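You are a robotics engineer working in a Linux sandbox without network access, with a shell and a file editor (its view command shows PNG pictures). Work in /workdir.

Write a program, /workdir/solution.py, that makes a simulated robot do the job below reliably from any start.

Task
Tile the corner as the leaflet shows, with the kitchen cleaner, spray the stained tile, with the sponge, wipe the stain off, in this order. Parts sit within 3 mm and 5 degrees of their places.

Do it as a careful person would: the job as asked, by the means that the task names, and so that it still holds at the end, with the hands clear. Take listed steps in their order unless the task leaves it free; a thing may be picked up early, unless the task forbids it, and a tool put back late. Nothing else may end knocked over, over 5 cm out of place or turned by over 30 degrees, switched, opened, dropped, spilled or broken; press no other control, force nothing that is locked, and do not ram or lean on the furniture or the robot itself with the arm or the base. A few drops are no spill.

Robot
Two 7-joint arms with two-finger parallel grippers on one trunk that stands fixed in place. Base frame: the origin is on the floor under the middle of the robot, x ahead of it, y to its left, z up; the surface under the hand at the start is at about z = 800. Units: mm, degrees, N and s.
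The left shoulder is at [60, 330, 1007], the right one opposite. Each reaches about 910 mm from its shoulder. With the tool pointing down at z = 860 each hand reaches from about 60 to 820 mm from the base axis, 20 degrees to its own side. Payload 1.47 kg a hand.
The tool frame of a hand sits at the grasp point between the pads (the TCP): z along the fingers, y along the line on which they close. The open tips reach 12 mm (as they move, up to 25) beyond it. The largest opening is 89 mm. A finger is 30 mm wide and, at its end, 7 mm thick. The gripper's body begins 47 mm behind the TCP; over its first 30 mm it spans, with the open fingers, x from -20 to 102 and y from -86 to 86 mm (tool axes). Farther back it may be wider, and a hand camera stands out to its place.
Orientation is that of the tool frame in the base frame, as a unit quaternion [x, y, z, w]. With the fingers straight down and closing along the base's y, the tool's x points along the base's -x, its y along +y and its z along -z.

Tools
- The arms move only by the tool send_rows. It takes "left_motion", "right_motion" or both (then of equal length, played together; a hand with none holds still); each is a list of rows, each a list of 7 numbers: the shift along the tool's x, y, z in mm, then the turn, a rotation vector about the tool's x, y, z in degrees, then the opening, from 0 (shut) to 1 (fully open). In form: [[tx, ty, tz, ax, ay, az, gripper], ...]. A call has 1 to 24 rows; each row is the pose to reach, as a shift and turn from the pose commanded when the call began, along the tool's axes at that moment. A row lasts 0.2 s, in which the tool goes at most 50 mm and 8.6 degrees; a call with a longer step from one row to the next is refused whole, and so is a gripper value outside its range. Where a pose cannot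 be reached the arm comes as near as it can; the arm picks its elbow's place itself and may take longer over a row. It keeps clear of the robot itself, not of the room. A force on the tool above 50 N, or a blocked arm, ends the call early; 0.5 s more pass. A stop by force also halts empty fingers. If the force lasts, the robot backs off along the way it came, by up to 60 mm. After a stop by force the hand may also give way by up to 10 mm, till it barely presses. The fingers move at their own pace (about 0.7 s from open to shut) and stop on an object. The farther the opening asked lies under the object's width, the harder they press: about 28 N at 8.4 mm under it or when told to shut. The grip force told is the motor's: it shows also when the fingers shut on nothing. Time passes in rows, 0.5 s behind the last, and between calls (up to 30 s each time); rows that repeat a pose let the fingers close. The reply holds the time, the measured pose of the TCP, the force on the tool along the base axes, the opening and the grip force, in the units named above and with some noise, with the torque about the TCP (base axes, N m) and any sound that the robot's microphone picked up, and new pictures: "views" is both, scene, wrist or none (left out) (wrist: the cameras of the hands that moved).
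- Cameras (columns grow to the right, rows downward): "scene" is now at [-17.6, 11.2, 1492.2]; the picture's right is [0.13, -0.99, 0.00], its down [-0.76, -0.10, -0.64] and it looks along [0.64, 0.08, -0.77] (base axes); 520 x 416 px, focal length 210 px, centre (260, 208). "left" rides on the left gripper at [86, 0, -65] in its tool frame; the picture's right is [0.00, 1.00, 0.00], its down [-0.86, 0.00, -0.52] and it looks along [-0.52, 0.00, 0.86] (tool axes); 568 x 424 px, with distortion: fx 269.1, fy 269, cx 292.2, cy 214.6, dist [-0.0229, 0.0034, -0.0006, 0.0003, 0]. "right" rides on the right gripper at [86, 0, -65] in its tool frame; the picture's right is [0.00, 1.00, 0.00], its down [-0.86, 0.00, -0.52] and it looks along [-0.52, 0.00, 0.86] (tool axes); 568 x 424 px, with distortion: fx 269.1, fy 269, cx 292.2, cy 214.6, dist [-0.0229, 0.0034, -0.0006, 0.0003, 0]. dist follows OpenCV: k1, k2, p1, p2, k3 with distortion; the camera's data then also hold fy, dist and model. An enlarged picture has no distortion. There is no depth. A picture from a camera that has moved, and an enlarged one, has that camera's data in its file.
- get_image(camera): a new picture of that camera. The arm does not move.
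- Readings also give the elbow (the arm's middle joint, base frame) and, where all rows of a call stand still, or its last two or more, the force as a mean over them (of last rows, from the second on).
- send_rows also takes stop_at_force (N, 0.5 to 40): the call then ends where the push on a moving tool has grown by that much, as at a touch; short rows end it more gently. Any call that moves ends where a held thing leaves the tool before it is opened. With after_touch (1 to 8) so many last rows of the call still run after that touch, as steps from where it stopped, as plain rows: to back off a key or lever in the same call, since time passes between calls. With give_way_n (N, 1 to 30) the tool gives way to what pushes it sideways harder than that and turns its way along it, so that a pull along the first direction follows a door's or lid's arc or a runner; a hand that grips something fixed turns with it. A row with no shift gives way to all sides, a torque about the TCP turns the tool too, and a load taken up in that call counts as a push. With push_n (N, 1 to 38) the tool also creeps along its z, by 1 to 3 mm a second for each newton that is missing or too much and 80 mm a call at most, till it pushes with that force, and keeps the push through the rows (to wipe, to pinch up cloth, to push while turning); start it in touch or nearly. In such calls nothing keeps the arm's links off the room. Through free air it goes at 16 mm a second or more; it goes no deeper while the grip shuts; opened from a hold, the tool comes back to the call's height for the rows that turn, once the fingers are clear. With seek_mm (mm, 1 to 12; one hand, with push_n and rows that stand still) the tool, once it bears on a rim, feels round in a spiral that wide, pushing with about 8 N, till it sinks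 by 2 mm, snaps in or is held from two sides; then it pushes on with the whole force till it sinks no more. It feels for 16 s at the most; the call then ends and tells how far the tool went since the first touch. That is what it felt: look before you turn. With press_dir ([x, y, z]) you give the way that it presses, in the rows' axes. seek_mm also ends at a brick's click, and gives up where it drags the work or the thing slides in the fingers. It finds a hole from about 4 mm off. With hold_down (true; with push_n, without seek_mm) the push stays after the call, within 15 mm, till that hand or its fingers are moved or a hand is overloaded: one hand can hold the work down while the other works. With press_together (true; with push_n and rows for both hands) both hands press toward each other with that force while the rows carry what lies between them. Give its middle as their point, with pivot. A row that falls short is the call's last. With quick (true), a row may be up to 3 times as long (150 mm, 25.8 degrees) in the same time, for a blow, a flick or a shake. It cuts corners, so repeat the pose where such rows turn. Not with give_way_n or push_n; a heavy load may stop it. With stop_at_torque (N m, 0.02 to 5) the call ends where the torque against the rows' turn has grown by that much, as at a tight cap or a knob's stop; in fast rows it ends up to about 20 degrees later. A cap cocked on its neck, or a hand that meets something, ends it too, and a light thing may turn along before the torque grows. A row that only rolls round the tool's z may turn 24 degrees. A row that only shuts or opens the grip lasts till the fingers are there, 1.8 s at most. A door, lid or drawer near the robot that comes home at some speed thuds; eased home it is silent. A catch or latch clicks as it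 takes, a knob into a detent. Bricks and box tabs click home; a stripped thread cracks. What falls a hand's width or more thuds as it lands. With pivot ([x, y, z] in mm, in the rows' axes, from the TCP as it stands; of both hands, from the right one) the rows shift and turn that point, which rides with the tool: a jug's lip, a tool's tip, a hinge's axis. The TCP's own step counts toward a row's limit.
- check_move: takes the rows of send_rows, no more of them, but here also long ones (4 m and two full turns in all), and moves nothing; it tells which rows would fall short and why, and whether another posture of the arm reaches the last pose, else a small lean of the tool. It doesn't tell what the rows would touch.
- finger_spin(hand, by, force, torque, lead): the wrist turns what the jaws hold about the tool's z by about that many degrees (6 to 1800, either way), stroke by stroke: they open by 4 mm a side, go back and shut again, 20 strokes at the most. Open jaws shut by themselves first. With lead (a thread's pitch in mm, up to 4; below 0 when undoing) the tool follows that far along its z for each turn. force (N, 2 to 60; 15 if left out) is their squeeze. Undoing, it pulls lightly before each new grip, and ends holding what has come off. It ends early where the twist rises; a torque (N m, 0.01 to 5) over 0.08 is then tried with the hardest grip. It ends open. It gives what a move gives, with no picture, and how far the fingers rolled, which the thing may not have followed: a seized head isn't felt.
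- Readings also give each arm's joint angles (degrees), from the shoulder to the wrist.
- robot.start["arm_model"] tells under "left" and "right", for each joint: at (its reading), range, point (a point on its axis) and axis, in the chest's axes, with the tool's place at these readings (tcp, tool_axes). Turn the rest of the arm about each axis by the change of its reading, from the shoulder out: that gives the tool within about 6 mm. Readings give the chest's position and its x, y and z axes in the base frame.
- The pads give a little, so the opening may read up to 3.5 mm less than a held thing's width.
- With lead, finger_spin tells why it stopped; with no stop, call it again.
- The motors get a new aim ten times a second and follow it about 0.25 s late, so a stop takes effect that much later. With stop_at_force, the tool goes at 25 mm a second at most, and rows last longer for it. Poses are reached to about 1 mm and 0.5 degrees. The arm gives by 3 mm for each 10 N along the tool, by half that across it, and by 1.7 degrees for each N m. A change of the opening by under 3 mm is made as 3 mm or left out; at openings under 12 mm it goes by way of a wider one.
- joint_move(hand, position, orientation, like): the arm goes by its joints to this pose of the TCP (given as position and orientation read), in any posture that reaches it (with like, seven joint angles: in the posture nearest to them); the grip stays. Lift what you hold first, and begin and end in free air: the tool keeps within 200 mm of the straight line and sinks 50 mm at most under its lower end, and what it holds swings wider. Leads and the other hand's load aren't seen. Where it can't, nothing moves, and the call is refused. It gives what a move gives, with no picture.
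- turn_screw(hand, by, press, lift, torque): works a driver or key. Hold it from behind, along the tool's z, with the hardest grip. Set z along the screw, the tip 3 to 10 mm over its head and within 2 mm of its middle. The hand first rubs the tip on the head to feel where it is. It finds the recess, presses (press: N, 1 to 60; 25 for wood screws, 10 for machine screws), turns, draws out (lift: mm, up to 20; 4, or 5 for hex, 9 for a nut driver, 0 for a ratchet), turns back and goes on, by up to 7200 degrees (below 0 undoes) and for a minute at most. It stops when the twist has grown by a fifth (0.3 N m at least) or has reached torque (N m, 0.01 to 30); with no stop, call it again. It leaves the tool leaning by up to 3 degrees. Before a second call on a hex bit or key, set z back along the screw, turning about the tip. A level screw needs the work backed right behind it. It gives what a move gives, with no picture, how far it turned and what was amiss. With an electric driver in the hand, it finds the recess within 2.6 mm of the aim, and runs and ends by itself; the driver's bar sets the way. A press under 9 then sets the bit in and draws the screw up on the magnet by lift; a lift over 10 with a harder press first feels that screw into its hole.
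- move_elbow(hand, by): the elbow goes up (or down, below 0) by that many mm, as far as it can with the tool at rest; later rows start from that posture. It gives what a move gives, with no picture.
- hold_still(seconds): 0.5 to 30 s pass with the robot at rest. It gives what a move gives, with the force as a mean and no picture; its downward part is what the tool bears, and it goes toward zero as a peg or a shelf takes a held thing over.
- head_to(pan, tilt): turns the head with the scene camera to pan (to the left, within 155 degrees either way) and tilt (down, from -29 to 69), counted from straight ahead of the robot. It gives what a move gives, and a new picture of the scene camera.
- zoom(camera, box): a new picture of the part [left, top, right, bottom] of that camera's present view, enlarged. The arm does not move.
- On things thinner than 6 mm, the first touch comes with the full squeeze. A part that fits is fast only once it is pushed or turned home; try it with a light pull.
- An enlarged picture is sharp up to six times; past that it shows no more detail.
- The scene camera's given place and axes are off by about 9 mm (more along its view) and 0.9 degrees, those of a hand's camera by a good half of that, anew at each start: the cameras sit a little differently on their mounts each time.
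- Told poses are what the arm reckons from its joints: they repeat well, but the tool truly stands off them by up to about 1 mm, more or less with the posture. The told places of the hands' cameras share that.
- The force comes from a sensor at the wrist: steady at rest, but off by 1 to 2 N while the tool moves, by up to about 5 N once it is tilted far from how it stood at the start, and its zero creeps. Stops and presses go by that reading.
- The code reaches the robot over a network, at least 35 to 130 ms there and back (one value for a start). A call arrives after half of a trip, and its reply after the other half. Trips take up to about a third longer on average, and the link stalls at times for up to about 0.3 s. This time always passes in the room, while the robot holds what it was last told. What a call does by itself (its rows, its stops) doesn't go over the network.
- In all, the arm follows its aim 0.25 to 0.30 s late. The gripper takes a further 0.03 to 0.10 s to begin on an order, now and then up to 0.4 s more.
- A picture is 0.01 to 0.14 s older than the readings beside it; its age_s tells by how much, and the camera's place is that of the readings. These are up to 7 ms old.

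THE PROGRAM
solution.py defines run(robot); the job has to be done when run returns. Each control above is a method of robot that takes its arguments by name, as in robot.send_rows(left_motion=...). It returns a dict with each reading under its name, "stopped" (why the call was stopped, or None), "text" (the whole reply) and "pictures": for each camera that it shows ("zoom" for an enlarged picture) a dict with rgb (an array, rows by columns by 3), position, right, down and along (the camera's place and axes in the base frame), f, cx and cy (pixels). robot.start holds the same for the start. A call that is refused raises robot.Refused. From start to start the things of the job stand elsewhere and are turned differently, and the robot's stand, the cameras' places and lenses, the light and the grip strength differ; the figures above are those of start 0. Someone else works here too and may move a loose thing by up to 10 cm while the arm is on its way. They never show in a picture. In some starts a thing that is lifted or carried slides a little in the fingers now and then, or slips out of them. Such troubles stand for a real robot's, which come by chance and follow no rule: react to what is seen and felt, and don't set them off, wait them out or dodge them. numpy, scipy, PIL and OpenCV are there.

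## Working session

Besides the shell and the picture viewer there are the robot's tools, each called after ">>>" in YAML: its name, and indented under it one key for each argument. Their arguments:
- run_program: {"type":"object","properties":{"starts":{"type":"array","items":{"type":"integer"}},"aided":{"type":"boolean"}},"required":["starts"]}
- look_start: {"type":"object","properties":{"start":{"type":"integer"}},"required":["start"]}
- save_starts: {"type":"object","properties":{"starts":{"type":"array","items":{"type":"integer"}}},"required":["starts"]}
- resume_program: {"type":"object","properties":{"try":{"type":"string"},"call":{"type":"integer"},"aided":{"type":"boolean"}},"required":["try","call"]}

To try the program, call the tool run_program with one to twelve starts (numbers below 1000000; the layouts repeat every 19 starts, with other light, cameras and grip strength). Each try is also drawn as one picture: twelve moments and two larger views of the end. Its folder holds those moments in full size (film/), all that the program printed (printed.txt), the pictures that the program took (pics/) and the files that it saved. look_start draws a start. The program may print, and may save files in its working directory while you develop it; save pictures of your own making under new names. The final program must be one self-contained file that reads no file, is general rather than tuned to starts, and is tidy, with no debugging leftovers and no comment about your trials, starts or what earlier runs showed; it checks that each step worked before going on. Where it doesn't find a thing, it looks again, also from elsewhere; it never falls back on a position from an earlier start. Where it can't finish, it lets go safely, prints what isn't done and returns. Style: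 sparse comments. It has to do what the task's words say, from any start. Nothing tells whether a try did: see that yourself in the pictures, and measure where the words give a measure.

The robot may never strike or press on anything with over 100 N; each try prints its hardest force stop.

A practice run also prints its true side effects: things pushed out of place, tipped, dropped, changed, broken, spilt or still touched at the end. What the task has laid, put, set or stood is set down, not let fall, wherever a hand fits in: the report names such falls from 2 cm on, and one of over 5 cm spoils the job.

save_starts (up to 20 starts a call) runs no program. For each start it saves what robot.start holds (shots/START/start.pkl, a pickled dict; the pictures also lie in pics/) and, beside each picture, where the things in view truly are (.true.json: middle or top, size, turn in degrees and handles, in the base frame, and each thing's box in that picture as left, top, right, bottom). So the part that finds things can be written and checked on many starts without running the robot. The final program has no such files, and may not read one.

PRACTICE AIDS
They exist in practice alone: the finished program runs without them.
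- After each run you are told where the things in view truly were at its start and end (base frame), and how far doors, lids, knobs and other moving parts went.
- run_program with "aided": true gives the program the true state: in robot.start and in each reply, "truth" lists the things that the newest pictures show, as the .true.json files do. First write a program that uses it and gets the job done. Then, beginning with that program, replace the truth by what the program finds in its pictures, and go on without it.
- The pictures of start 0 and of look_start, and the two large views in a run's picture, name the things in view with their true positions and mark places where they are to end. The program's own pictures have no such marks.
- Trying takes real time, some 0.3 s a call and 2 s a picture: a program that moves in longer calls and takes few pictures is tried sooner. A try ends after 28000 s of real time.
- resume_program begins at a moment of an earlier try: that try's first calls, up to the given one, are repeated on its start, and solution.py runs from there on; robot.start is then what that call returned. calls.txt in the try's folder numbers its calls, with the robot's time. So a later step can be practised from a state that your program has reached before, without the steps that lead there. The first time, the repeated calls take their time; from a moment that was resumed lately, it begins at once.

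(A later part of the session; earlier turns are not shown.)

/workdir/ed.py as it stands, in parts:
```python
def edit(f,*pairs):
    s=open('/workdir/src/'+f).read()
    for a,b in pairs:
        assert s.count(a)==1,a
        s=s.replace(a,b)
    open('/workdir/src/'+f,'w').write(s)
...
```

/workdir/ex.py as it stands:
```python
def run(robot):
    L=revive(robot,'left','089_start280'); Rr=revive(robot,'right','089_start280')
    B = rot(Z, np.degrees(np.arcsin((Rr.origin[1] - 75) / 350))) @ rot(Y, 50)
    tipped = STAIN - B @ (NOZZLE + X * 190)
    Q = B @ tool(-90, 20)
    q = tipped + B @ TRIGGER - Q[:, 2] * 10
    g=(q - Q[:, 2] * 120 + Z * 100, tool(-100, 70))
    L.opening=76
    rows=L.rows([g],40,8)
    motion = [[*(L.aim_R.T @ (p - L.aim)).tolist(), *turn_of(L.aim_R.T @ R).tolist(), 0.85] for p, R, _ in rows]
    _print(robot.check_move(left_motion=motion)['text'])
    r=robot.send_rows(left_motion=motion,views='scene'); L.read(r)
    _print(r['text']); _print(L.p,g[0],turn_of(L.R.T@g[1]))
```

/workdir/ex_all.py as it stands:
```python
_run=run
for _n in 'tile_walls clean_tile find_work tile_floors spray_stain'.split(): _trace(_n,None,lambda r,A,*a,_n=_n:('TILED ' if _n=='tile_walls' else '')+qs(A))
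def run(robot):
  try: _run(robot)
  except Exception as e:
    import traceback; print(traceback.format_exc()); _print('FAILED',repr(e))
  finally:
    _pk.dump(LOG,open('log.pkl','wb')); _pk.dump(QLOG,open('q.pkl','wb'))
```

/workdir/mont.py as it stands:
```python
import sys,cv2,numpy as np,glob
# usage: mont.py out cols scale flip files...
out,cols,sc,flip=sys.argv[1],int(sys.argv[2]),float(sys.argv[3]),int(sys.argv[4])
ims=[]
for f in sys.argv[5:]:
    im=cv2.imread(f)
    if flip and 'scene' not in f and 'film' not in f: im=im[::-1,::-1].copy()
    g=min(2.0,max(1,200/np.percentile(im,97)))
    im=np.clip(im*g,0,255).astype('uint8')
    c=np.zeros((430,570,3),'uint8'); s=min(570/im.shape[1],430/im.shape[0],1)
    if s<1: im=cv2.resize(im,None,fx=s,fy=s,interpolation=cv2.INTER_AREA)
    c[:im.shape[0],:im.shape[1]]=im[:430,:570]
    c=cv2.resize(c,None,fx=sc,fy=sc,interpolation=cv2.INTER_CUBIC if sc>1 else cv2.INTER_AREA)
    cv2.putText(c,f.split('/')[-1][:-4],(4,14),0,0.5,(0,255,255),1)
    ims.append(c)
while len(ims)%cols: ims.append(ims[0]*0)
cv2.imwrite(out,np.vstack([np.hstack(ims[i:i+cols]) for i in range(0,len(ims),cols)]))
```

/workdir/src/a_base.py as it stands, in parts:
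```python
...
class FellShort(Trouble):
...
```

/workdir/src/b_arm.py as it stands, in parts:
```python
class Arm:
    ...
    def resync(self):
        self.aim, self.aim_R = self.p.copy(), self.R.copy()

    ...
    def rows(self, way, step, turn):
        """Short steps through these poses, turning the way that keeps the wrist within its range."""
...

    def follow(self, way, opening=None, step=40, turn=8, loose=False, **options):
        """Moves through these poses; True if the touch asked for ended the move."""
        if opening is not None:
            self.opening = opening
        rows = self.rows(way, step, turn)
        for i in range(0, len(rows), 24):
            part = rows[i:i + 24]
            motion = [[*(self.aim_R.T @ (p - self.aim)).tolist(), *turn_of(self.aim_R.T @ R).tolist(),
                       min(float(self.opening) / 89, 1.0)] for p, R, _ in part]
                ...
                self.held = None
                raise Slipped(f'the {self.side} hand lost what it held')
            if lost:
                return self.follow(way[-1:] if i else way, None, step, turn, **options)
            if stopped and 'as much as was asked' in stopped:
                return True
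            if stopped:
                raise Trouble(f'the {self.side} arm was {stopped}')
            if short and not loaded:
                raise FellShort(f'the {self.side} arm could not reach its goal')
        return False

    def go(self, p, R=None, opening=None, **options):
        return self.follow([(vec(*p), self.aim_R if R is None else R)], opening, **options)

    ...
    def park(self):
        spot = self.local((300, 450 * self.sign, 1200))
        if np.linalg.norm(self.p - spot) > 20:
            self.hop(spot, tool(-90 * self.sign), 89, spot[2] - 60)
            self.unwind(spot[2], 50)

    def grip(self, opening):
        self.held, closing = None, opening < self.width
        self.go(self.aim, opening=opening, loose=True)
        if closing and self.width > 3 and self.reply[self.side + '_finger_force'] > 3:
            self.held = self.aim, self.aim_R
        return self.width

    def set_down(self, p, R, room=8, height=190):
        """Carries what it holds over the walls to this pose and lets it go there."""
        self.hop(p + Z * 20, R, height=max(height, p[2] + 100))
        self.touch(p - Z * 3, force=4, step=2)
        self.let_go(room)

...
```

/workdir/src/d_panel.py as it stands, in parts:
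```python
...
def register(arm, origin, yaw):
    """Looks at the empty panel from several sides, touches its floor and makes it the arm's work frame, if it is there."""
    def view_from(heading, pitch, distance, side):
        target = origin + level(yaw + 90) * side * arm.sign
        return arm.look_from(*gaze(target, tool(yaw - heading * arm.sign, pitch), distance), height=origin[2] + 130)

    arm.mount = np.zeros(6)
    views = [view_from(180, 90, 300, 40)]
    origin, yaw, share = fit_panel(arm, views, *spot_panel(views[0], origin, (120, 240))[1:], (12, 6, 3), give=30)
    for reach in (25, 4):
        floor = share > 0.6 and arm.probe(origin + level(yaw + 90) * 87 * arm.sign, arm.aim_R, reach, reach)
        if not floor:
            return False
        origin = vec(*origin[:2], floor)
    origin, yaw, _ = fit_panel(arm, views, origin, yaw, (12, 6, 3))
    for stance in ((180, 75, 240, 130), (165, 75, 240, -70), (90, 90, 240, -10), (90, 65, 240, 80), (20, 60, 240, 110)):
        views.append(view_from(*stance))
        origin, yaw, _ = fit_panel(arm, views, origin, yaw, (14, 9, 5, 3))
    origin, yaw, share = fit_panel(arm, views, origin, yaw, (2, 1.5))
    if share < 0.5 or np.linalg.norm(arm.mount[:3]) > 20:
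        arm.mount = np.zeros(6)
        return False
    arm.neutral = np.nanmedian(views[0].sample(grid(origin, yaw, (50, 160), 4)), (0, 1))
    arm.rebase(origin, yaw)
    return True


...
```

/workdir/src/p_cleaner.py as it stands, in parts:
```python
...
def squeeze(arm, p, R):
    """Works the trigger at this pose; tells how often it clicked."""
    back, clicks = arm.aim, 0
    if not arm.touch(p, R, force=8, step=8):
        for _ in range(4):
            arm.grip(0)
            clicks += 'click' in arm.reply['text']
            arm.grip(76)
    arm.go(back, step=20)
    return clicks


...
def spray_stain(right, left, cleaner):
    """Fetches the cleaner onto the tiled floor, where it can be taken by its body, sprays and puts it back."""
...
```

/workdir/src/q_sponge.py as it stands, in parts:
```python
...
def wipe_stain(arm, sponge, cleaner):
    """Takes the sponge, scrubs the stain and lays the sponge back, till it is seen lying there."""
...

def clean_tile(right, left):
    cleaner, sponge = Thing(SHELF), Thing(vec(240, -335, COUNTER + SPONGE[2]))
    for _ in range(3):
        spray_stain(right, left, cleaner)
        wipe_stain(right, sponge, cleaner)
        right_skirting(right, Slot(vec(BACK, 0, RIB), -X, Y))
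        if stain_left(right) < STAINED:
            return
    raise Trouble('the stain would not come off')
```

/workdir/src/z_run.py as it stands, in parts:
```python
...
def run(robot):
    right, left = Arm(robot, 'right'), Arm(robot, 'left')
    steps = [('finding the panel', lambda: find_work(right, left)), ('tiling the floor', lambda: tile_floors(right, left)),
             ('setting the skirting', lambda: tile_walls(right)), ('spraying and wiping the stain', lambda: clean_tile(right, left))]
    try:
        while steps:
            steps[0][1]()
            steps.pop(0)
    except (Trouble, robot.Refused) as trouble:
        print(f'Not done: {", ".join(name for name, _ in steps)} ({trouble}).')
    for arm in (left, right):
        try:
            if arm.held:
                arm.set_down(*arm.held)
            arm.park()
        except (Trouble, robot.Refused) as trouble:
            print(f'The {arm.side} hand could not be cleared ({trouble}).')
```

```bash
cd /workdir; cp -r src src_bak_089; python3 - <<'E'
from ed import *
edit('d_panel.py',("np.linalg.norm(arm.mount[:3]) > 20","np.linalg.norm(arm.mount[:3]) > 40"))
edit('b_arm.py',("step=40, turn=8, loose=False, **options):","step=40, turn=8, loose=False, again=True, **options):"),
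("""            if short and not loaded:
                raise FellShort(f'the {self.side} arm could not reach its goal')
""","""            if short and not loaded:
                if not again:
                    raise FellShort(f'the {self.side} arm could not reach its goal')
                return self.follow([row[:2] for row in rows[i + len(part) - 1:]], None, step, turn, again=False, **options)
"""),
("""    def grip(self, opening):""","""    def clear(self):
        if self.held:
            with suppress(Slipped):
                self.set_down(*self.held)
        self.park()

    def grip(self, opening):"""))
edit('p_cleaner.py',("""            arm.grip(76)
    arm.go(back""","""            arm.grip(76)
    arm.resync()
    arm.go(back"""))
edit('q_sponge.py',("""def clean_tile(right, left):
""","""def persist(arms, step):
    \"\"\"Runs a step that finds its things anew; after a trouble it clears the hands and begins again.\"\"\"
    for _ in range(2):
        with suppress(Trouble):
            return step()
        for arm in arms:
            arm.clear()
    return step()


def clean_tile(right, left):
"""),
("""        spray_stain(right, left, cleaner)
        wipe_stain(right, sponge, cleaner)
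""","""        persist((left, right), lambda: spray_stain(right, left, cleaner))
        persist((right,), lambda: wipe_stain(right, sponge, cleaner))
"""))
edit('z_run.py',("""            if arm.held:
                arm.set_down(*arm.held)
            arm.park()
""","""            arm.clear()
"""))
E
cp ex_all.py ex.py; ./mk.sh; cat s3.sh
```

```text
1638 solution.py
#!/bin/bash
# one short block per try
for r in "$@"; do echo "== $r $(tail -1 $r/printed.txt 2>/dev/null | cut -c1-150)"; grep "RAISED\|sight_stray\|put_back\|slide_tile\|seat_tile F\|pick_tile None\|carry_cleaner\|squeeze\|spot_held\|scrub\| stain \|None$" $r/dbg.txt | grep -v "spot_\(st\|sp\|cl\).*None\|probe" | sed 's/ *feel [A-Za-z]* *[-0-9.]*//g;s/  */ /g;s/ q \?\[.*//;s/\.[0-9]*\([] ]\)/\1/g;s/\[ /[/g;s/carry_cleaner angle/C/;s/ ---//;s/squeeze \([0-9]\).*/sq\1/;s/scrub None.*/scrub/;s/spot_held/H/;s/ stain / s/;s/sight_stray/S/' | tr '\n' ';' | cut -c1-${W:-700}; echo; done
```

>>> run_program:
  starts: [291,280,292,293,294,295,296,297,298,299,300,301]

```text
start 291: the program ran to its end; ended at 1022 s after 529 calls; force stops 0; side effects: none; picture: runs/091_start291/film.png
truly, at the start (base frame, mm): white floor tile middle [285.0, 335.0, 824.0], turned 0.0 degrees; white floor tile middle [258.0, 205.0, 824.0], turned -90.0 degrees; white floor tile middle [258.0, -89.0, 824.0], turned -90.0 degrees; white floor tile middle [258.0, -236.0, 824.0], turned -90.0 degrees; grey floor tile middle [432.0, 315.0, 824.0], turned 0.0 degrees; grey floor tile middle [432.0, 385.0, 824.0], turned 0.0 degrees; grey floor tile middle [258.0, 58.0, 824.0], turned -90.0 degrees; skirting tile middle [479.0, -236.0, 863.0], turned -90.0 degrees; stained tile middle [335.0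, -236.0, 863.0], turned -90.0 degrees; skirting tile middle [383.0, -236.0, 863.0], turned -90.0 degrees; skirting tile middle [431.0, -236.0, 863.0], turned -90.0 degrees; kitchen cleaner middle [787.0, -388.0, 935.0], turned 149.0 degrees; sponge middle [658.0, -297.0, 816.0]; blue nozzle middle [728.0, 73.0, 1068.0], turned to 0.0 degrees (shut 0.0, open 90.0); spray head middle [721.0, 22.0, 945.0], turned -97.0 degrees; blue trigger middle [728.0, 74.0, 1032.0], turned to -0.0 degrees (shut 0.0, open 30.0)
truly, at the end (base frame, mm): white floor tile middle [401.0, 211.0, 840.0], turned -180.0 degrees; white floor tile middle [400.0, 153.0, 840.0], turned 180.0 degrees; white floor tile middle [400.0, -79.0, 840.0], turned 0.0 degrees; white floor tile middle [401.0, -21.0, 840.0], turned 0.0 degrees; grey floor tile middle [439.0, 66.0, 840.0], turned -90.0 degrees; grey floor tile middle [400.0, 66.0, 840.0], turned -90.0 degrees; grey floor tile middle [362.0, 66.0, 840.0], turned -90.0 degrees; skirting tile middle [401.0, -115.0, 873.0], turned -180.0 degrees; stained tile middle [465.0, 66.0, 873.0], turned -90.0 degrees; skirting tile middle [465.0, 182.0, 873.0], turned -90.0 degrees; skirting tile middle [465.0, -50.0, 873.0], turned -90.0 degrees; kitchen cleaner middle [788.0, -386.0, 935.0], turned 149.0 degrees; sponge middle [657.0, -295.0, 816.0]; tiling leaflet middle [420.0, -575.0, 933.0], turned -110.0 degrees
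truly, parts that move: blue nozzle turns from 0 (shut) to 90 (open) degrees: 0 at the start, 0 to 0 on the way, 0 at the end; blue trigger turns from 0 (shut) to 30 (open) degrees: -0 at the start, -0 to -0 on the way, -0 at the end; left double base unit door turns from 0 (shut) to 108 (open) degrees: 0 at the start, 0 to 0 on the way, 0 at the end; second drawer slides from 0 (shut) to 475 (open) mm: 0 at the start, 0 to 0 on the way, 0 at the end; soap dispenser pump slides from 0 (shut) to 13 (open) mm: -0 at the start, -0 to -0 on the way, -0 at the end; kitchen cleaner trigger turns from 0 (shut) to 20 (open) degrees: -0 at the start, -0 to 20 on the way, -0 at the end

start 280: the program ran to its end; ended at 1166 s after 579 calls; force stops 0; side effects: none; picture: runs/091_start280/film.png
truly, at the start (base frame, mm): white floor tile middle [285.0, 385.0, 824.0], turned 0.0 degrees; white floor tile middle [258.0, 255.0, 824.0], turned -90.0 degrees; white floor tile middle [258.0, -39.0, 824.0], turned -90.0 degrees; white floor tile middle [258.0, -186.0, 824.0], turned -90.0 degrees; grey floor tile middle [432.0, 365.0, 824.0], turned 0.0 degrees; grey floor tile middle [432.0, 435.0, 824.0], turned 0.0 degrees; grey floor tile middle [258.0, 108.0, 824.0], turned -90.0 degrees; skirting tile middle [479.0, -186.0, 863.0], turned -90.0 degrees; stained tile middle [335.0, -186.0, 863.0], turned -90.0 degrees; skirting tile middle [383.0, -186.0, 863.0], turned -90.0 degrees; skirting tile middle [431.0, -186.0, 863.0], turned -90.0 degrees; kitchen cleaner middle [819.0, -347.0, 935.0], turned 4.0 degrees; sponge middle [728.0, -227.0, 816.0]; corner panel middle [406.0, 110.0, 873.0], turned -90.0 degrees; tiling board middle [355.0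, 90.0, 816.0], turned -90.0 degrees; blue nozzle middle [728.0, 123.0, 1068.0], turned to 0.0 degrees (shut 0.0, open 90.0)
truly, at the end (base frame, mm): white floor tile middle [400.0, 261.0, 840.0], turned 180.0 degrees; white floor tile middle [401.0, 203.0, 840.0], turned -180.0 degrees; white floor tile middle [401.0, -29.0, 840.0], turned 0.0 degrees; white floor tile middle [400.0, 29.0, 840.0], turned 0.0 degrees; grey floor tile middle [439.0, 116.0, 840.0], turned -90.0 degrees; grey floor tile middle [400.0, 116.0, 840.0], turned -90.0 degrees; grey floor tile middle [362.0, 116.0, 840.0], turned -90.0 degrees; skirting tile middle [401.0, -65.0, 873.0], turned 180.0 degrees; stained tile middle [465.0, 116.0, 873.0], turned -90.0 degrees; skirting tile middle [465.0, 232.0, 873.0], turned -90.0 degrees; skirting tile middle [465.0, 0.0, 873.0], turned -90.0 degrees; kitchen cleaner middle [822.0, -347.0, 935.0], turned 3.0 degrees; sponge middle [729.0, -224.0, 816.0]; tiling leaflet middle [419.0, -525.0, 933.0], turned -110.0 degrees
truly, parts that move: blue nozzle turns from 0 (shut) to 90 (open) degrees: 0 at the start, 0 to 0 on the way, 0 at the end; blue trigger turns from 0 (shut) to 30 (open) degrees: -0 at the start, -0 to -0 on the way, -0 at the end; kitchen cleaner trigger turns from 0 (shut) to 20 (open) degrees: -0 at the start, -0 to 20 on the way, -0 at the end; soap dispenser pump slides from 0 (shut) to 13 (open) mm: -0 at the start, -0 to -0 on the way, -0 at the end

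start 292: the program ran to its end; ended at 1180 s after 588 calls; force stops 0; side effects: none; picture: runs/091_start292/film.png
truly, at the start (base frame, mm): white floor tile middle [285.0, 335.0, 824.0], turned 0.0 degrees; white floor tile middle [258.0, 205.0, 824.0], turned -90.0 degrees; white floor tile middle [258.0, -89.0, 824.0], turned -90.0 degrees; white floor tile middle [258.0, -236.0, 824.0], turned -90.0 degrees; grey floor tile middle [432.0, 315.0, 824.0], turned 0.0 degrees; grey floor tile middle [432.0, 385.0, 824.0], turned 0.0 degrees; grey floor tile middle [258.0, 58.0, 824.0], turned -90.0 degrees; skirting tile middle [479.0, -236.0, 863.0], turned -90.0 degrees; stained tile middle [335.0, -236.0, 863.0], turned -90.0 degrees; skirting tile middle [383.0, -236.0, 863.0], turned -90.0 degrees; skirting tile middle [431.0, -236.0, 863.0], turned -90.0 degrees; kitchen cleaner middle [788.0, -281.0, 935.0], turned -86.0 degrees; sponge middle [672.0, -258.0, 816.0]; corner panel middle [406.0, 60.0, 873.0], turned -90.0 degrees; tiling board middle [355.0, 40.0, 816.0], turned -90.0 degrees; blue nozzle middle [728.0, 73.0, 1068.0], turned to 0.0 degrees (shut 0.0, open 90.0)
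truly, at the end (base frame, mm): white floor tile middle [401.0, 211.0, 840.0], turned 180.0 degrees; white floor tile middle [400.0, 153.0, 840.0], turned 180.0 degrees; white floor tile middle [400.0, -79.0, 840.0], turned 0.0 degrees; white floor tile middle [400.0, -21.0, 840.0], turned 0.0 degrees; grey floor tile middle [439.0, 66.0, 840.0], turned -90.0 degrees; grey floor tile middle [401.0, 66.0, 840.0], turned -90.0 degrees; grey floor tile middle [362.0, 66.0, 840.0], turned -90.0 degrees; skirting tile middle [401.0, -115.0, 873.0], turned 180.0 degrees; stained tile middle [465.0, 66.0, 873.0], turned -90.0 degrees; skirting tile middle [465.0, 182.0, 873.0], turned -90.0 degrees; skirting tile middle [465.0, -50.0, 873.0], turned -90.0 degrees; kitchen cleaner middle [791.0, -280.0, 935.0], turned -87.0 degrees; sponge middle [672.0, -258.0, 816.0]; tiling leaflet middle [420.0, -575.0, 933.0], turned -110.0 degrees
truly, parts that move: blue nozzle turns from 0 (shut) to 90 (open) degrees: 0 at the start, 0 to 0 on the way, 0 at the end; blue trigger turns from 0 (shut) to 30 (open) degrees: -0 at the start, -0 to -0 on the way, -0 at the end; kitchen cleaner trigger turns from 0 (shut) to 20 (open) degrees: -0 at the start, -0 to 20 on the way, -0 at the end; soap dispenser pump slides from 0 (shut) to 13 (open) mm: -0 at the start, -0 to -0 on the way, -0 at the end

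start 293: the program ran to its end; ended at 1148 s after 555 calls; force stops 0; side effects: none; picture: runs/091_start293/film.png
truly, at the start (base frame, mm): white floor tile middle [335.0, 285.0, 824.0], turned 0.0 degrees; white floor tile middle [308.0, 155.0, 824.0], turned -90.0 degrees; white floor tile middle [308.0, -139.0, 824.0], turned -90.0 degrees; white floor tile middle [308.0, -286.0, 824.0], turned -90.0 degrees; grey floor tile middle [482.0, 265.0, 824.0], turned 0.0 degrees; grey floor tile middle [482.0, 335.0, 824.0], turned 0.0 degrees; grey floor tile middle [308.0, 8.0, 824.0], turned -90.0 degrees; skirting tile middle [529.0, -286.0, 863.0], turned -90.0 degrees; stained tile middle [385.0, -286.0, 863.0], turned -90.0 degrees; skirting tile middle [433.0, -286.0, 863.0], turned -90.0 degrees; skirting tile middle [481.0, -286.0, 863.0], turned -90.0 degrees; kitchen cleaner middle [838.0, -420.0, 935.0], turned -74.0 degrees; sponge middle [725.0, -333.0, 816.0]; corner panel middle [456.0, 10.0, 873.0], turned -90.0 degrees; tiling board middle [405.0, -10.0, 816.0], turned -90.0 degrees; blue nozzle middle [778.0, 23.0, 1068.0], turned to 0.0 degrees (shut 0.0, open 90.0)
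truly, at the end (base frame, mm): white floor tile middle [450.0, 161.0, 840.0], turned -180.0 degrees; white floor tile middle [451.0, 103.0, 840.0], turned 180.0 degrees; white floor tile middle [450.0, -129.0, 840.0], turned 0.0 degrees; white floor tile middle [450.0, -71.0, 840.0], turned 0.0 degrees; grey floor tile middle [489.0, 16.0, 840.0], turned -90.0 degrees; grey floor tile middle [451.0, 15.0, 840.0], turned -90.0 degrees; grey floor tile middle [411.0, 16.0, 840.0], turned -90.0 degrees; skirting tile middle [451.0, -165.0, 873.0], turned 180.0 degrees; stained tile middle [515.0, 16.0, 873.0], turned -90.0 degrees; skirting tile middle [515.0, 132.0, 873.0], turned -90.0 degrees; skirting tile middle [515.0, -100.0, 873.0], turned -90.0 degrees; kitchen cleaner middle [841.0, -419.0, 935.0], turned -75.0 degrees; sponge middle [724.0, -334.0, 816.0]; tiling leaflet middle [469.0, -625.0, 933.0], turned -110.0 degrees
truly, parts that move: blue nozzle turns from 0 (shut) to 90 (open) degrees: 0 at the start, 0 to 0 on the way, 0 at the end; blue trigger turns from 0 (shut) to 30 (open) degrees: -0 at the start, -0 to -0 on the way, -0 at the end; left double base unit door turns from 0 (shut) to 108 (open) degrees: 0 at the start, 0 to 0 on the way, 0 at the end; top drawer slides from 0 (shut) to 475 (open) mm: 0 at the start, 0 to 0 on the way, 0 at the end; second drawer slides from 0 (shut) to 475 (open) mm: 0 at the start, 0 to 0 on the way, 0 at the end; kitchen cleaner trigger turns from 0 (shut) to 20 (open) degrees: -0 at the start, -0 to 20 on the way, -0 at the end; soap dispenser pump slides from 0 (shut) to 13 (open) mm: -0 at the start, -0 to -0 on the way, -0 at the end

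start 294: the program ran to its end; ended at 765 s after 406 calls; force stops 0; side effects: none; picture: runs/091_start294/film.png
truly, at the start (base frame, mm): white floor tile middle [335.0, 385.0, 824.0], turned 0.0 degrees; white floor tile middle [308.0, 255.0, 824.0], turned -90.0 degrees; white floor tile middle [308.0, -39.0, 824.0], turned -90.0 degrees; white floor tile middle [308.0, -186.0, 824.0], turned -90.0 degrees; grey floor tile middle [482.0, 365.0, 824.0], turned 0.0 degrees; grey floor tile middle [482.0, 435.0, 824.0], turned 0.0 degrees; grey floor tile middle [308.0, 108.0, 824.0], turned -90.0 degrees; skirting tile middle [529.0, -186.0, 863.0], turned -90.0 degrees; stained tile middle [385.0, -186.0, 863.0], turned -90.0 degrees; skirting tile middle [433.0, -186.0, 863.0], turned -90.0 degrees; skirting tile middle [481.0, -186.0, 863.0], turned -90.0 degrees; kitchen cleaner middle [804.0, -290.0, 935.0], turned 96.0 degrees; sponge middle [675.0, -209.0, 816.0]; corner panel middle [456.0, 110.0, 873.0], turned -90.0 degrees; tiling board middle [405.0, 90.0, 816.0], turned -90.0 degrees; spray head middle [771.0, 72.0, 945.0], turned -97.0 degrees
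truly, at the end (base frame, mm): white floor tile middle [450.0, 261.0, 840.0], turned 180.0 degrees; white floor tile middle [450.0, 203.0, 840.0], turned -180.0 degrees; white floor tile middle [450.0, -29.0, 840.0], turned 0.0 degrees; white floor tile middle [450.0, 29.0, 840.0], turned 0.0 degrees; grey floor tile middle [489.0, 115.0, 840.0], turned -90.0 degrees; grey floor tile middle [450.0, 116.0, 840.0], turned -90.0 degrees; grey floor tile middle [412.0, 116.0, 840.0], turned -90.0 degrees; skirting tile middle [515.0, 0.0, 873.0], turned -90.0 degrees; stained tile middle [515.0, 116.0, 873.0], turned -90.0 degrees; skirting tile middle [515.0, 231.0, 873.0], turned -90.0 degrees; skirting tile middle [429.0, -182.0, 837.0], turned -95.0 degrees; kitchen cleaner middle [804.0, -290.0, 935.0], turned 96.0 degrees; sponge middle [675.0, -209.0, 816.0]; tiling leaflet middle [469.0, -525.0, 933.0], turned -110.0 degrees
truly, parts that move: kitchen cleaner trigger turns from 0 (shut) to 20 (open) degrees: -0 at the start, -0 to -0 on the way, -0 at the end

start 295: the program ran to its end; ended at 1411 s after 708 calls; force stops 0; side effects: none; picture: runs/091_start295/film.png
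truly, at the start (base frame, mm): white floor tile middle [285.0, 285.0, 824.0], turned 0.0 degrees; white floor tile middle [258.0, 155.0, 824.0], turned -90.0 degrees; white floor tile middle [258.0, -139.0, 824.0], turned -90.0 degrees; white floor tile middle [258.0, -286.0, 824.0], turned -90.0 degrees; grey floor tile middle [432.0, 265.0, 824.0], turned 0.0 degrees; grey floor tile middle [432.0, 335.0, 824.0], turned 0.0 degrees; grey floor tile middle [258.0, 8.0, 824.0], turned -90.0 degrees; skirting tile middle [479.0, -286.0, 863.0], turned -90.0 degrees; stained tile middle [335.0, -286.0, 863.0], turned -90.0 degrees; skirting tile middle [383.0, -286.0, 863.0], turned -90.0 degrees; skirting tile middle [431.0, -286.0, 863.0], turned -90.0 degrees; kitchen cleaner middle [841.0, -432.0, 935.0], turned 151.0 degrees; sponge middle [655.0, -316.0, 816.0]; corner panel middle [406.0, 10.0, 873.0], turned -90.0 degrees; spray head middle [721.0, -28.0, 945.0], turned -97.0 degrees; blue trigger middle [728.0, 24.0, 1032.0], turned to -0.0 degrees (shut 0.0, open 30.0)
truly, at the end (base frame, mm): white floor tile middle [400.0, 161.0, 840.0], turned 180.0 degrees; white floor tile middle [400.0, 103.0, 840.0], turned 180.0 degrees; white floor tile middle [399.0, -130.0, 840.0], turned 0.0 degrees; white floor tile middle [400.0, -72.0, 840.0], turned -1.0 degrees; grey floor tile middle [439.0, 15.0, 840.0], turned -90.0 degrees; grey floor tile middle [400.0, 15.0, 840.0], turned -90.0 degrees; grey floor tile middle [361.0, 15.0, 840.0], turned -90.0 degrees; skirting tile middle [399.0, -165.0, 873.0], turned 180.0 degrees; stained tile middle [465.0, 16.0, 873.0], turned -90.0 degrees; skirting tile middle [465.0, 132.0, 873.0], turned -90.0 degrees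; skirting tile middle [464.0, -100.0, 873.0], turned -90.0 degrees; kitchen cleaner middle [843.0, -430.0, 935.0], turned 150.0 degrees; sponge middle [652.0, -316.0, 816.0]; tiling leaflet middle [414.0, -627.0, 933.0], turned -111.0 degrees
truly, parts that move: blue trigger turns from 0 (shut) to 30 (open) degrees: -0 at the start, -0 to -0 on the way, -0 at the end; left double base unit door turns from 0 (shut) to 108 (open) degrees: 0 at the start, 0 to 0 on the way, 0 at the end; top drawer slides from 0 (shut) to 475 (open) mm: 0 at the start, 0 to 0 on the way, 0 at the end; second drawer slides from 0 (shut) to 475 (open) mm: 0 at the start, 0 to 0 on the way, 0 at the end; soap dispenser pump slides from 0 (shut) to 13 (open) mm: -0 at the start, -0 to -0 on the way, -0 at the end; kitchen cleaner trigger turns from 0 (shut) to 20 (open) degrees: -0 at the start, -0 to 20 on the way, -0 at the end

start 296: the program ran to its end; ended at 1068 s after 534 calls; force stops 0; side effects: none; picture: runs/091_start296/film.png
truly, at the start (base frame, mm): white floor tile middle [285.0, 285.0, 824.0], turned 0.0 degrees; white floor tile middle [258.0, 155.0, 824.0], turned -90.0 degrees; white floor tile middle [258.0, -139.0, 824.0], turned -90.0 degrees; white floor tile middle [258.0, -286.0, 824.0], turned -90.0 degrees; grey floor tile middle [432.0, 265.0, 824.0], turned 0.0 degrees; grey floor tile middle [432.0, 335.0, 824.0], turned 0.0 degrees; grey floor tile middle [258.0, 8.0, 824.0], turned -90.0 degrees; skirting tile middle [479.0, -286.0, 863.0], turned -90.0 degrees; stained tile middle [335.0, -286.0, 863.0], turned -90.0 degrees; skirting tile middle [383.0, -286.0, 863.0], turned -90.0 degrees; skirting tile middle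 [431.0, -286.0, 863.0], turned -90.0 degrees; kitchen cleaner middle [821.0, -425.0, 935.0], turned -46.0 degrees; sponge middle [630.0, -310.0, 816.0]; corner panel middle [406.0, 10.0, 873.0], turned -90.0 degrees; tiling board middle [355.0, -10.0, 816.0], turned -90.0 degrees; blue nozzle middle [728.0, 23.0, 1068.0], turned to 0.0 degrees (shut 0.0, open 90.0)
truly, at the end (base frame, mm): white floor tile middle [401.0, 161.0, 840.0], turned 180.0 degrees; white floor tile middle [401.0, 103.0, 840.0], turned 180.0 degrees; white floor tile middle [400.0, -129.0, 840.0], turned 0.0 degrees; white floor tile middle [400.0, -71.0, 840.0], turned 0.0 degrees; grey floor tile middle [439.0, 16.0, 840.0], turned -90.0 degrees; grey floor tile middle [401.0, 16.0, 840.0], turned -90.0 degrees; grey floor tile middle [362.0, 16.0, 840.0], turned -90.0 degrees; skirting tile middle [401.0, -165.0, 873.0], turned 180.0 degrees; stained tile middle [465.0, 16.0, 873.0], turned -90.0 degrees; skirting tile middle [465.0, 132.0, 873.0], turned -90.0 degrees; skirting tile middle [465.0, -101.0, 873.0], turned -90.0 degrees; kitchen cleaner middle [820.0, -427.0, 935.0], turned -46.0 degrees; sponge middle [627.0, -311.0, 816.0]; tiling leaflet middle [419.0, -625.0, 933.0], turned -110.0 degrees
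truly, parts that move: blue nozzle turns from 0 (shut) to 90 (open) degrees: 0 at the start, 0 to 0 on the way, 0 at the end; blue trigger turns from 0 (shut) to 30 (open) degrees: -0 at the start, -0 to -0 on the way, -0 at the end; kitchen cleaner trigger turns from 0 (shut) to 20 (open) degrees: -0 at the start, -0 to 20 on the way, -0 at the end; soap dispenser pump slides from 0 (shut) to 13 (open) mm: -0 at the start, -0 to -0 on the way, -0 at the end

start 297: the program ran to its end; ended at 1107 s after 563 calls; force stops 0; side effects: none; picture: runs/091_start297/film.png
truly, at the start (base frame, mm): white floor tile middle [285.0, 285.0, 824.0], turned 0.0 degrees; white floor tile middle [258.0, 155.0, 824.0], turned -90.0 degrees; white floor tile middle [258.0, -139.0, 824.0], turned -90.0 degrees; white floor tile middle [258.0, -286.0, 824.0], turned -90.0 degrees; grey floor tile middle [432.0, 265.0, 824.0], turned 0.0 degrees; grey floor tile middle [432.0, 335.0, 824.0], turned 0.0 degrees; grey floor tile middle [258.0, 8.0, 824.0], turned -90.0 degrees; skirting tile middle [479.0, -286.0, 863.0], turned -90.0 degrees; stained tile middle [335.0, -286.0, 863.0], turned -90.0 degrees; skirting tile middle [383.0, -286.0, 863.0], turned -90.0 degrees; skirting tile middle [431.0, -286.0, 863.0], turned -90.0 degrees; kitchen cleaner middle [778.0, -427.0, 935.0], turned -76.0 degrees; sponge middle [617.0, -307.0, 816.0]; corner panel middle [406.0, 10.0, 873.0], turned -90.0 degrees; blue nozzle middle [728.0, 23.0, 1068.0], turned to 0.0 degrees (shut 0.0, open 90.0); tiling board middle [355.0, -10.0, 816.0], turned -90.0 degrees
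truly, at the end (base frame, mm): white floor tile middle [401.0, 161.0, 840.0], turned 180.0 degrees; white floor tile middle [401.0, 103.0, 840.0], turned 180.0 degrees; white floor tile middle [401.0, -128.0, 840.0], turned 0.0 degrees; white floor tile middle [400.0, -71.0, 840.0], turned 0.0 degrees; grey floor tile middle [440.0, 16.0, 840.0], turned -90.0 degrees; grey floor tile middle [401.0, 16.0, 840.0], turned -90.0 degrees; grey floor tile middle [362.0, 16.0, 840.0], turned -90.0 degrees; skirting tile middle [400.0, -165.0, 873.0], turned -180.0 degrees; stained tile middle [465.0, 16.0, 873.0], turned -90.0 degrees; skirting tile middle [465.0, 132.0, 873.0], turned -90.0 degrees; skirting tile middle [465.0, -100.0, 873.0], turned -90.0 degrees; kitchen cleaner middle [777.0, -429.0, 935.0], turned -78.0 degrees; sponge middle [616.0, -308.0, 816.0]; tiling leaflet middle [419.0, -625.0, 933.0], turned -110.0 degrees
truly, parts that move: blue nozzle turns from 0 (shut) to 90 (open) degrees: 0 at the start, 0 to 0 on the way, 0 at the end; blue trigger turns from 0 (shut) to 30 (open) degrees: -0 at the start, -0 to -0 on the way, -0 at the end; left double base unit door turns from 0 (shut) to 108 (open) degrees: 0 at the start, 0 to 0 on the way, 0 at the end; kitchen cleaner trigger turns from 0 (shut) to 20 (open) degrees: -0 at the start, -0 to 20 on the way, -0 at the end; soap dispenser pump slides from 0 (shut) to 13 (open) mm: -0 at the start, -0 to -0 on the way, -0 at the end

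start 298: the program ran to its end; ended at 1053 s after 530 calls; force stops 0; side effects: none; picture: runs/091_start298/film.png
truly, at the start (base frame, mm): white floor tile middle [285.0, 235.0, 824.0], turned 0.0 degrees; white floor tile middle [258.0, 105.0, 824.0], turned -90.0 degrees; white floor tile middle [258.0, -189.0, 824.0], turned -90.0 degrees; white floor tile middle [258.0, -336.0, 824.0], turned -90.0 degrees; grey floor tile middle [432.0, 215.0, 824.0], turned 0.0 degrees; grey floor tile middle [432.0, 285.0, 824.0], turned 0.0 degrees; grey floor tile middle [258.0, -42.0, 824.0], turned -90.0 degrees; skirting tile middle [479.0, -336.0, 863.0], turned -90.0 degrees; stained tile middle [335.0, -336.0, 863.0], turned -90.0 degrees; skirting tile middle [383.0, -336.0, 863.0], turned -90.0 degrees; skirting tile middle [431.0, -336.0, 863.0], turned -90.0 degrees; kitchen cleaner middle [768.0, -386.0, 935.0], turned -79.0 degrees; sponge middle [623.0, -355.0, 816.0]; corner panel middle [406.0, -40.0, 873.0], turned -90.0 degrees; tiling board middle [355.0, -60.0, 816.0], turned -90.0 degrees; blue nozzle middle [728.0, -27.0, 1068.0], turned to 0.0 degrees (shut 0.0, open 90.0)
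truly, at the end (base frame, mm): white floor tile middle [401.0, 111.0, 840.0], turned 180.0 degrees; white floor tile middle [400.0, 53.0, 840.0], turned -180.0 degrees; white floor tile middle [400.0, -179.0, 840.0], turned 0.0 degrees; white floor tile middle [400.0, -121.0, 840.0], turned 0.0 degrees; grey floor tile middle [440.0, -34.0, 840.0], turned -90.0 degrees; grey floor tile middle [400.0, -34.0, 840.0], turned -90.0 degrees; grey floor tile middle [362.0, -34.0, 840.0], turned -90.0 degrees; skirting tile middle [401.0, -215.0, 873.0], turned 180.0 degrees; stained tile middle [465.0, -34.0, 873.0], turned -90.0 degrees; skirting tile middle [465.0, 82.0, 873.0], turned -90.0 degrees; skirting tile middle [465.0, -150.0, 873.0], turned -90.0 degrees; kitchen cleaner middle [769.0, -386.0, 935.0], turned -79.0 degrees; sponge middle [622.0, -355.0, 816.0]; tiling leaflet middle [419.0, -675.0, 933.0], turned -110.0 degrees
truly, parts that move: blue nozzle turns from 0 (shut) to 90 (open) degrees: 0 at the start, 0 to 0 on the way, 0 at the end; blue trigger turns from 0 (shut) to 30 (open) degrees: -0 at the start, -0 to -0 on the way, -0 at the end; kitchen cleaner trigger turns from 0 (shut) to 20 (open) degrees: -0 at the start, -0 to 20 on the way, -0 at the end; left double base unit door turns from 0 (shut) to 108 (open) degrees: 0 at the start, 0 to 0 on the way, 0 at the end; soap dispenser pump slides from 0 (shut) to 13 (open) mm: -0 at the start, -0 to -0 on the way, -0 at the end

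start 299: the program ran to its end; ended at 1077 s after 551 calls; force stops 0; side effects: none; picture: runs/091_start299/film.png
truly, at the start (base frame, mm): white floor tile middle [285.0, 385.0, 824.0], turned 0.0 degrees; white floor tile middle [258.0, 255.0, 824.0], turned -90.0 degrees; white floor tile middle [258.0, -39.0, 824.0], turned -90.0 degrees; white floor tile middle [258.0, -186.0, 824.0], turned -90.0 degrees; grey floor tile middle [432.0, 365.0, 824.0], turned 0.0 degrees; grey floor tile middle [432.0, 435.0, 824.0], turned 0.0 degrees; grey floor tile middle [258.0, 108.0, 824.0], turned -90.0 degrees; skirting tile middle [479.0, -186.0, 863.0], turned -90.0 degrees; stained tile middle [335.0, -186.0, 863.0], turned -90.0 degrees; skirting tile middle [383.0, -186.0, 863.0], turned -90.0 degrees; skirting tile middle [431.0, -186.0, 863.0], turned -90.0 degrees; kitchen cleaner middle [819.0, -347.0, 935.0], turned 4.0 degrees; sponge middle [728.0, -227.0, 816.0]; corner panel middle [406.0, 110.0, 873.0], turned -90.0 degrees; tiling board middle [355.0, 90.0, 816.0], turned -90.0 degrees; tiling leaflet middle [419.0, -525.0, 933.0], turned -110.0 degrees
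truly, at the end (base frame, mm): white floor tile middle [401.0, 260.0, 840.0], turned -180.0 degrees; white floor tile middle [400.0, 203.0, 840.0], turned 180.0 degrees; white floor tile middle [400.0, -29.0, 840.0], turned 0.0 degrees; white floor tile middle [400.0, 29.0, 840.0], turned 0.0 degrees; grey floor tile middle [440.0, 116.0, 840.0], turned -90.0 degrees; grey floor tile middle [401.0, 116.0, 840.0], turned -90.0 degrees; grey floor tile middle [362.0, 116.0, 840.0], turned -90.0 degrees; skirting tile middle [400.0, -65.0, 873.0], turned 180.0 degrees; stained tile middle [465.0, 116.0, 873.0], turned -90.0 degrees; skirting tile middle [465.0, 232.0, 873.0], turned -90.0 degrees; skirting tile middle [465.0, 0.0, 873.0], turned -90.0 degrees; kitchen cleaner middle [819.0, -347.0, 935.0], turned 3.0 degrees; tiling leaflet middle [419.0, -525.0, 933.0], turned -110.0 degrees
truly, parts that move: blue nozzle turns from 0 (shut) to 90 (open) degrees: 0 at the start, 0 to 0 on the way, 0 at the end; left double base unit door turns from 0 (shut) to 108 (open) degrees: 0 at the start, 0 to 0 on the way, 0 at the end; top drawer slides from 0 (shut) to 475 (open) mm: 0 at the start, 0 to 0 on the way, 0 at the end; second drawer slides from 0 (shut) to 475 (open) mm: 0 at the start, 0 to 0 on the way, 0 at the end; blue trigger turns from 0 (shut) to 30 (open) degrees: -0 at the start, -0 to -0 on the way, -0 at the end; kitchen cleaner trigger turns from 0 (shut) to 20 (open) degrees: -0 at the start, -0 to 20 on the way, -0 at the end; soap dispenser pump slides from 0 (shut) to 13 (open) mm: -0 at the start, -0 to -0 on the way, -0 at the end

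start 300: the program ran to its end; ended at 1176 s after 577 calls; force stops 0; side effects: none; picture: runs/091_start300/film.png
truly, at the start (base frame, mm): white floor tile middle [285.0, 335.0, 824.0], turned 0.0 degrees; white floor tile middle [258.0, 205.0, 824.0], turned -90.0 degrees; white floor tile middle [258.0, -89.0, 824.0], turned -90.0 degrees; white floor tile middle [258.0, -236.0, 824.0], turned -90.0 degrees; grey floor tile middle [432.0, 315.0, 824.0], turned 0.0 degrees; grey floor tile middle [432.0, 385.0, 824.0], turned 0.0 degrees; grey floor tile middle [258.0, 58.0, 824.0], turned -90.0 degrees; skirting tile middle [479.0, -236.0, 863.0], turned -90.0 degrees; stained tile middle [335.0, -236.0, 863.0], turned -90.0 degrees; skirting tile middle [383.0, -236.0, 863.0], turned -90.0 degrees; skirting tile middle [431.0, -236.0, 863.0], turned -90.0 degrees; kitchen cleaner middle [785.0, -398.0, 935.0], turned 14.0 degrees; sponge middle [657.0, -269.0, 816.0]; corner panel middle [406.0, 60.0, 873.0], turned -90.0 degrees; blue nozzle middle [728.0, 73.0, 1068.0], turned to 0.0 degrees (shut 0.0, open 90.0); spray head middle [721.0, 22.0, 945.0], turned -97.0 degrees
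truly, at the end (base frame, mm): white floor tile middle [401.0, 210.0, 840.0], turned -180.0 degrees; white floor tile middle [400.0, 153.0, 840.0], turned 180.0 degrees; white floor tile middle [401.0, -79.0, 840.0], turned 0.0 degrees; white floor tile middle [401.0, -21.0, 840.0], turned 0.0 degrees; grey floor tile middle [440.0, 66.0, 840.0], turned -90.0 degrees; grey floor tile middle [401.0, 66.0, 840.0], turned -90.0 degrees; grey floor tile middle [362.0, 66.0, 840.0], turned -90.0 degrees; skirting tile middle [401.0, -115.0, 873.0], turned -180.0 degrees; stained tile middle [465.0, 66.0, 873.0], turned -90.0 degrees; skirting tile middle [465.0, 182.0, 873.0], turned -90.0 degrees; skirting tile middle [465.0, -50.0, 873.0], turned -90.0 degrees; kitchen cleaner middle [785.0, -400.0, 935.0], turned 14.0 degrees; sponge middle [655.0, -269.0, 816.0]; tiling leaflet middle [419.0, -575.0, 933.0], turned -110.0 degrees
truly, parts that move: blue nozzle turns from 0 (shut) to 90 (open) degrees: 0 at the start, 0 to 0 on the way, 0 at the end; blue trigger turns from 0 (shut) to 30 (open) degrees: -0 at the start, -0 to -0 on the way, -0 at the end; kitchen cleaner trigger turns from 0 (shut) to 20 (open) degrees: -0 at the start, -0 to 20 on the way, -0 at the end; soap dispenser pump slides from 0 (shut) to 13 (open) mm: -0 at the start, -0 to -0 on the way, -0 at the end

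start 301: the program ran to its end; ended at 1129 s after 566 calls; force stops 0; side effects: none; picture: runs/091_start301/film.png
truly, at the start (base frame, mm): white floor tile middle [385.0, 385.0, 824.0], turned 0.0 degrees; white floor tile middle [358.0, 255.0, 824.0], turned -90.0 degrees; white floor tile middle [358.0, -39.0, 824.0], turned -90.0 degrees; white floor tile middle [358.0, -186.0, 824.0], turned -90.0 degrees; grey floor tile middle [532.0, 365.0, 824.0], turned 0.0 degrees; grey floor tile middle [532.0, 435.0, 824.0], turned 0.0 degrees; grey floor tile middle [358.0, 108.0, 824.0], turned -90.0 degrees; skirting tile middle [579.0, -186.0, 863.0], turned -90.0 degrees; stained tile middle [435.0, -186.0, 863.0], turned -90.0 degrees; skirting tile middle [483.0, -186.0, 863.0], turned -90.0 degrees; skirting tile middle [531.0, -186.0, 863.0], turned -90.0 degrees; kitchen cleaner middle [858.0, -204.0, 935.0], turned 120.0 degrees; sponge middle [687.0, -197.0, 816.0]; corner panel middle [506.0, 110.0, 873.0], turned -90.0 degrees; tiling board middle [455.0, 90.0, 816.0], turned -90.0 degrees
truly, at the end (base frame, mm): white floor tile middle [501.0, 262.0, 840.0], turned -180.0 degrees; white floor tile middle [501.0, 203.0, 840.0], turned -180.0 degrees; white floor tile middle [500.0, -29.0, 840.0], turned 0.0 degrees; white floor tile middle [500.0, 29.0, 840.0], turned 0.0 degrees; grey floor tile middle [539.0, 116.0, 840.0], turned -90.0 degrees; grey floor tile middle [501.0, 116.0, 840.0], turned -90.0 degrees; grey floor tile middle [462.0, 116.0, 840.0], turned -90.0 degrees; skirting tile middle [501.0, -64.0, 873.0], turned -180.0 degrees; stained tile middle [565.0, 116.0, 873.0], turned -90.0 degrees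; skirting tile middle [565.0, 232.0, 873.0], turned -90.0 degrees; skirting tile middle [565.0, 0.0, 873.0], turned -90.0 degrees; kitchen cleaner middle [855.0, -203.0, 935.0], turned 119.0 degrees; sponge middle [686.0, -196.0, 816.0]; tiling leaflet middle [520.0, -525.0, 933.0], turned -110.0 degrees
truly, parts that move: blue trigger turns from 0 (shut) to 30 (open) degrees: -0 at the start, -0 to -0 on the way, -0 at the end; left double base unit door turns from 0 (shut) to 108 (open) degrees: 0 at the start, 0 to 0 on the way, 0 at the end; top drawer slides from 0 (shut) to 475 (open) mm: 0 at the start, 0 to 0 on the way, 0 at the end; second drawer slides from 0 (shut) to 475 (open) mm: 0 at the start, 0 to 0 on the way, 0 at the end; kitchen cleaner trigger turns from 0 (shut) to 20 (open) degrees: -0 at the start, -0 to 20 on the way, -0 at the end; soap dispenser pump slides from 0 (shut) to 13 (open) mm: -0 at the start, -0 to -0 on the way, -0 at the end
```

```bash
cd /workdir; tail -22 runs/091_start294/dbg.txt | cut -c1-220; ls runs/091_start294/pics | grep png | tail -9; W=300 ./s3.sh runs/091_*; P=runs/091_start294/pics; python3 mont.py v/a.png 3 0.8 0 $(ls $P/*.png | tail -6)
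```

```text
   stain 0
  sight_skirting ([  79.5 -302.1   81. ] -0.18 False)
  pick_skirting [ -0.2  -0.1 117.1] w 8.8 q[31,7,-14,116,2,58,-74] t692.3
   stand_skirting RAISED Slipped('the right hand lost what it held') [  79.4 -302.5  124.1] q [31, 5, -14, 113, 2, 63, -74] 693.5
   spot_standing ([  74.8 -302.6   25.1] R)
   stain 0
  sight_skirting ([  79.3 -302.6   81. ] -0.34 False)
  pick_skirting [  0.2  -0.3 117.6] w 9.1 q[27,6,-11,116,1,58,-74] t705.8
    feel True 0.1    touch False [-0.7  0.   0.2] F[-0.4 -0.4 -2.7]
     release F [-0.1  2.  -0.7] M [0.27, 0.01, 0.03] [-0.3  1.2  0.7]
  stand_skirting [  69.2 -116.     5. ] q[40,8,-3,105,-2,60,-52] t728.2
   probe 87.61 for [  54.2 -116.    90.5]
  seat_skirting True
   spot_standing None
   spot_standing None
   spot_standing ([  73.6 -284.6   34.9] R)
   spot_standing None
   spot_standing None
   spot_standing None
   sight_skirting RAISED Trouble('no skirting tile was found in the rack') [  77.  -372.   174.1] q [26, -1, -17, 111, 0, 70, -171] 758.9
  tile_walls RAISED Trouble('no skirting tile was found in the rack') [  77.  -372.   174.1] q [26, -1, -17, 111, 0, 70, -171] 758.9
Not done: setting the skirting, spraying and wiping the stain (no skirting tile was found in the rack).
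405_right.png
408_right.png
417_right.png
443_right.png
445_right.png
448_right.png
451_right.png
453_right.png
455_right.png
== runs/091_start280 
 lay_tile RAISED Slipped('the left hand lost what it held') [0 87 54]; S [-0 87 4] y0 r0 p1 None #21; lay_tile RAISED Slipped('the left hand lost what it held') [5 249 69]; S [25 249 -11] y1 r-0 p-0 None #27; lay_tile RAISED Slipped('the right hand lost what it held') [-143 -36 55 ]; S [-142 -9 -13]

== runs/091_start291 
 lay_tile RAISED Slipped('the left hand lost what it held') [5 249 45]; S [31 250 -12] y-0 r-1 p1 None #25; s170; s0; stand_skirting RAISED Slipped('the right hand lost what it held') [-17 -301 123]; s0; s0; s0; C 0 -30->25; H [1 -0 2] -0.8; sq4; C 0 25->-30; scrub; s0;

== runs/091_start292 
 slide_tile [-3 149 125] by [1 -9 0 ]; slide_tile [12 149 121] by [-3 -9 0 ]; s235; s0; s0; s0; C -95 94->113; C 0 112->25; H [0 -0 0] -0.4; sq4; C 0 26->115; C -95 115->94; scrub; s0;

== runs/091_start293 
 slide_tile [-1 149 125 ] by [0 -10 0 ]; s203; s0; s0; s0; C -95 106->109; C 0 109->25; H [0 -0 -0] -0.2; sq4; C 0 26->111; C -95 112->106; scrub; s0;

== runs/091_start294 
 s173; s0; s0; stand_skirting RAISED Slipped('the right hand lost what it held') [31 -302 227 ]; s0; stand_skirting RAISED Slipped('the right hand lost what it held') [79 -302 124]; s0; sight_skirting RAISED Trouble('no skirting tile was found in the rack') [77 -372 174]; tile_walls RAISED Trouble('

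== runs/091_start295 
 slide_tile [31 -136 124] by [-8 -4 0 ]; slide_tile [33 -135 124] by [-9 -2 0 ]; slide_tile [4 -143 124] by [-9 -1 0 ]; slide_tile [4 -144 123] by [-9 -1 0 ]; slide_tile [-4 -141 124] by [1 -9 0 ]; seat_tile False; S [-0 -143 7] y-1 r3 p1 None #17; slide_tile [-0 -142 124] by [-0 -10 0 ]; slide_tile

== runs/091_start296 
 s192; s0; s0; s0; C 180 134->-46; C 0 -46->25; H [-0 -0 -1] -0.0; sq4; C 0 25->-48; C 180 -48->134; scrub; s0;

== runs/091_start297 
 slide_tile [-35 -146 121] by [10 0 0 ]; s183; s0; stand_skirting RAISED Slipped('the right hand lost what it held') [-16 -300 123 ]; s0; s0; s0; C -95 104->113; C 0 112->25; H [-1 0 0] -0.9; sq4; C 0 25->115; C -95 115->104; scrub; s0;

== runs/091_start298 
 s218; s0; s0; s0; C -95 101->113; C 0 113->25; H [-0 -0 -1] 0.4; sq4; C 0 26->115; C -95 115->101; scrub; s0;

== runs/091_start299 
 lay_tile RAISED Slipped('the left hand lost what it held') [-115 269 42]; S [-114 269 -10] y0 r1 p0 None #23; s220; s0; s0; s0; C 180 -177->-45; C 0 -44->25; H [-1 -0 2] -0.8; sq4; C 0 24->-48; C 180 -47->-177; scrub; s0;

== runs/091_start300 
 slide_tile [0 -141 123] by [-0 -10 0 ]; slide_tile RAISED FellShort('the right arm could not reach its goal') [16 -160 43]; seat_tile RAISED FellShort('the right arm could not reach its goal') [16 -160 43]; S [0 -144 5] y-0 r-1 p0 None #17; s188; s0; s0; s0; C 180 -166->-46; C 0 -45->25; H [1 -0 1]

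== runs/091_start301 
 lay_tile RAISED Slipped('the left hand lost what it held') [-141 138 70]; S [-145 140 -10] y93 r-1 p-1 None #21; slide_tile [2 141 120] by [-0 10 0 ]; lay_tile RAISED Slipped('the left hand lost what it held') [6 319 70]; S [23 318 -13] y1 r-1 p0 None #30; s197; s0; s0; s0; C 95 -61->25; H [1 0 -0]
```

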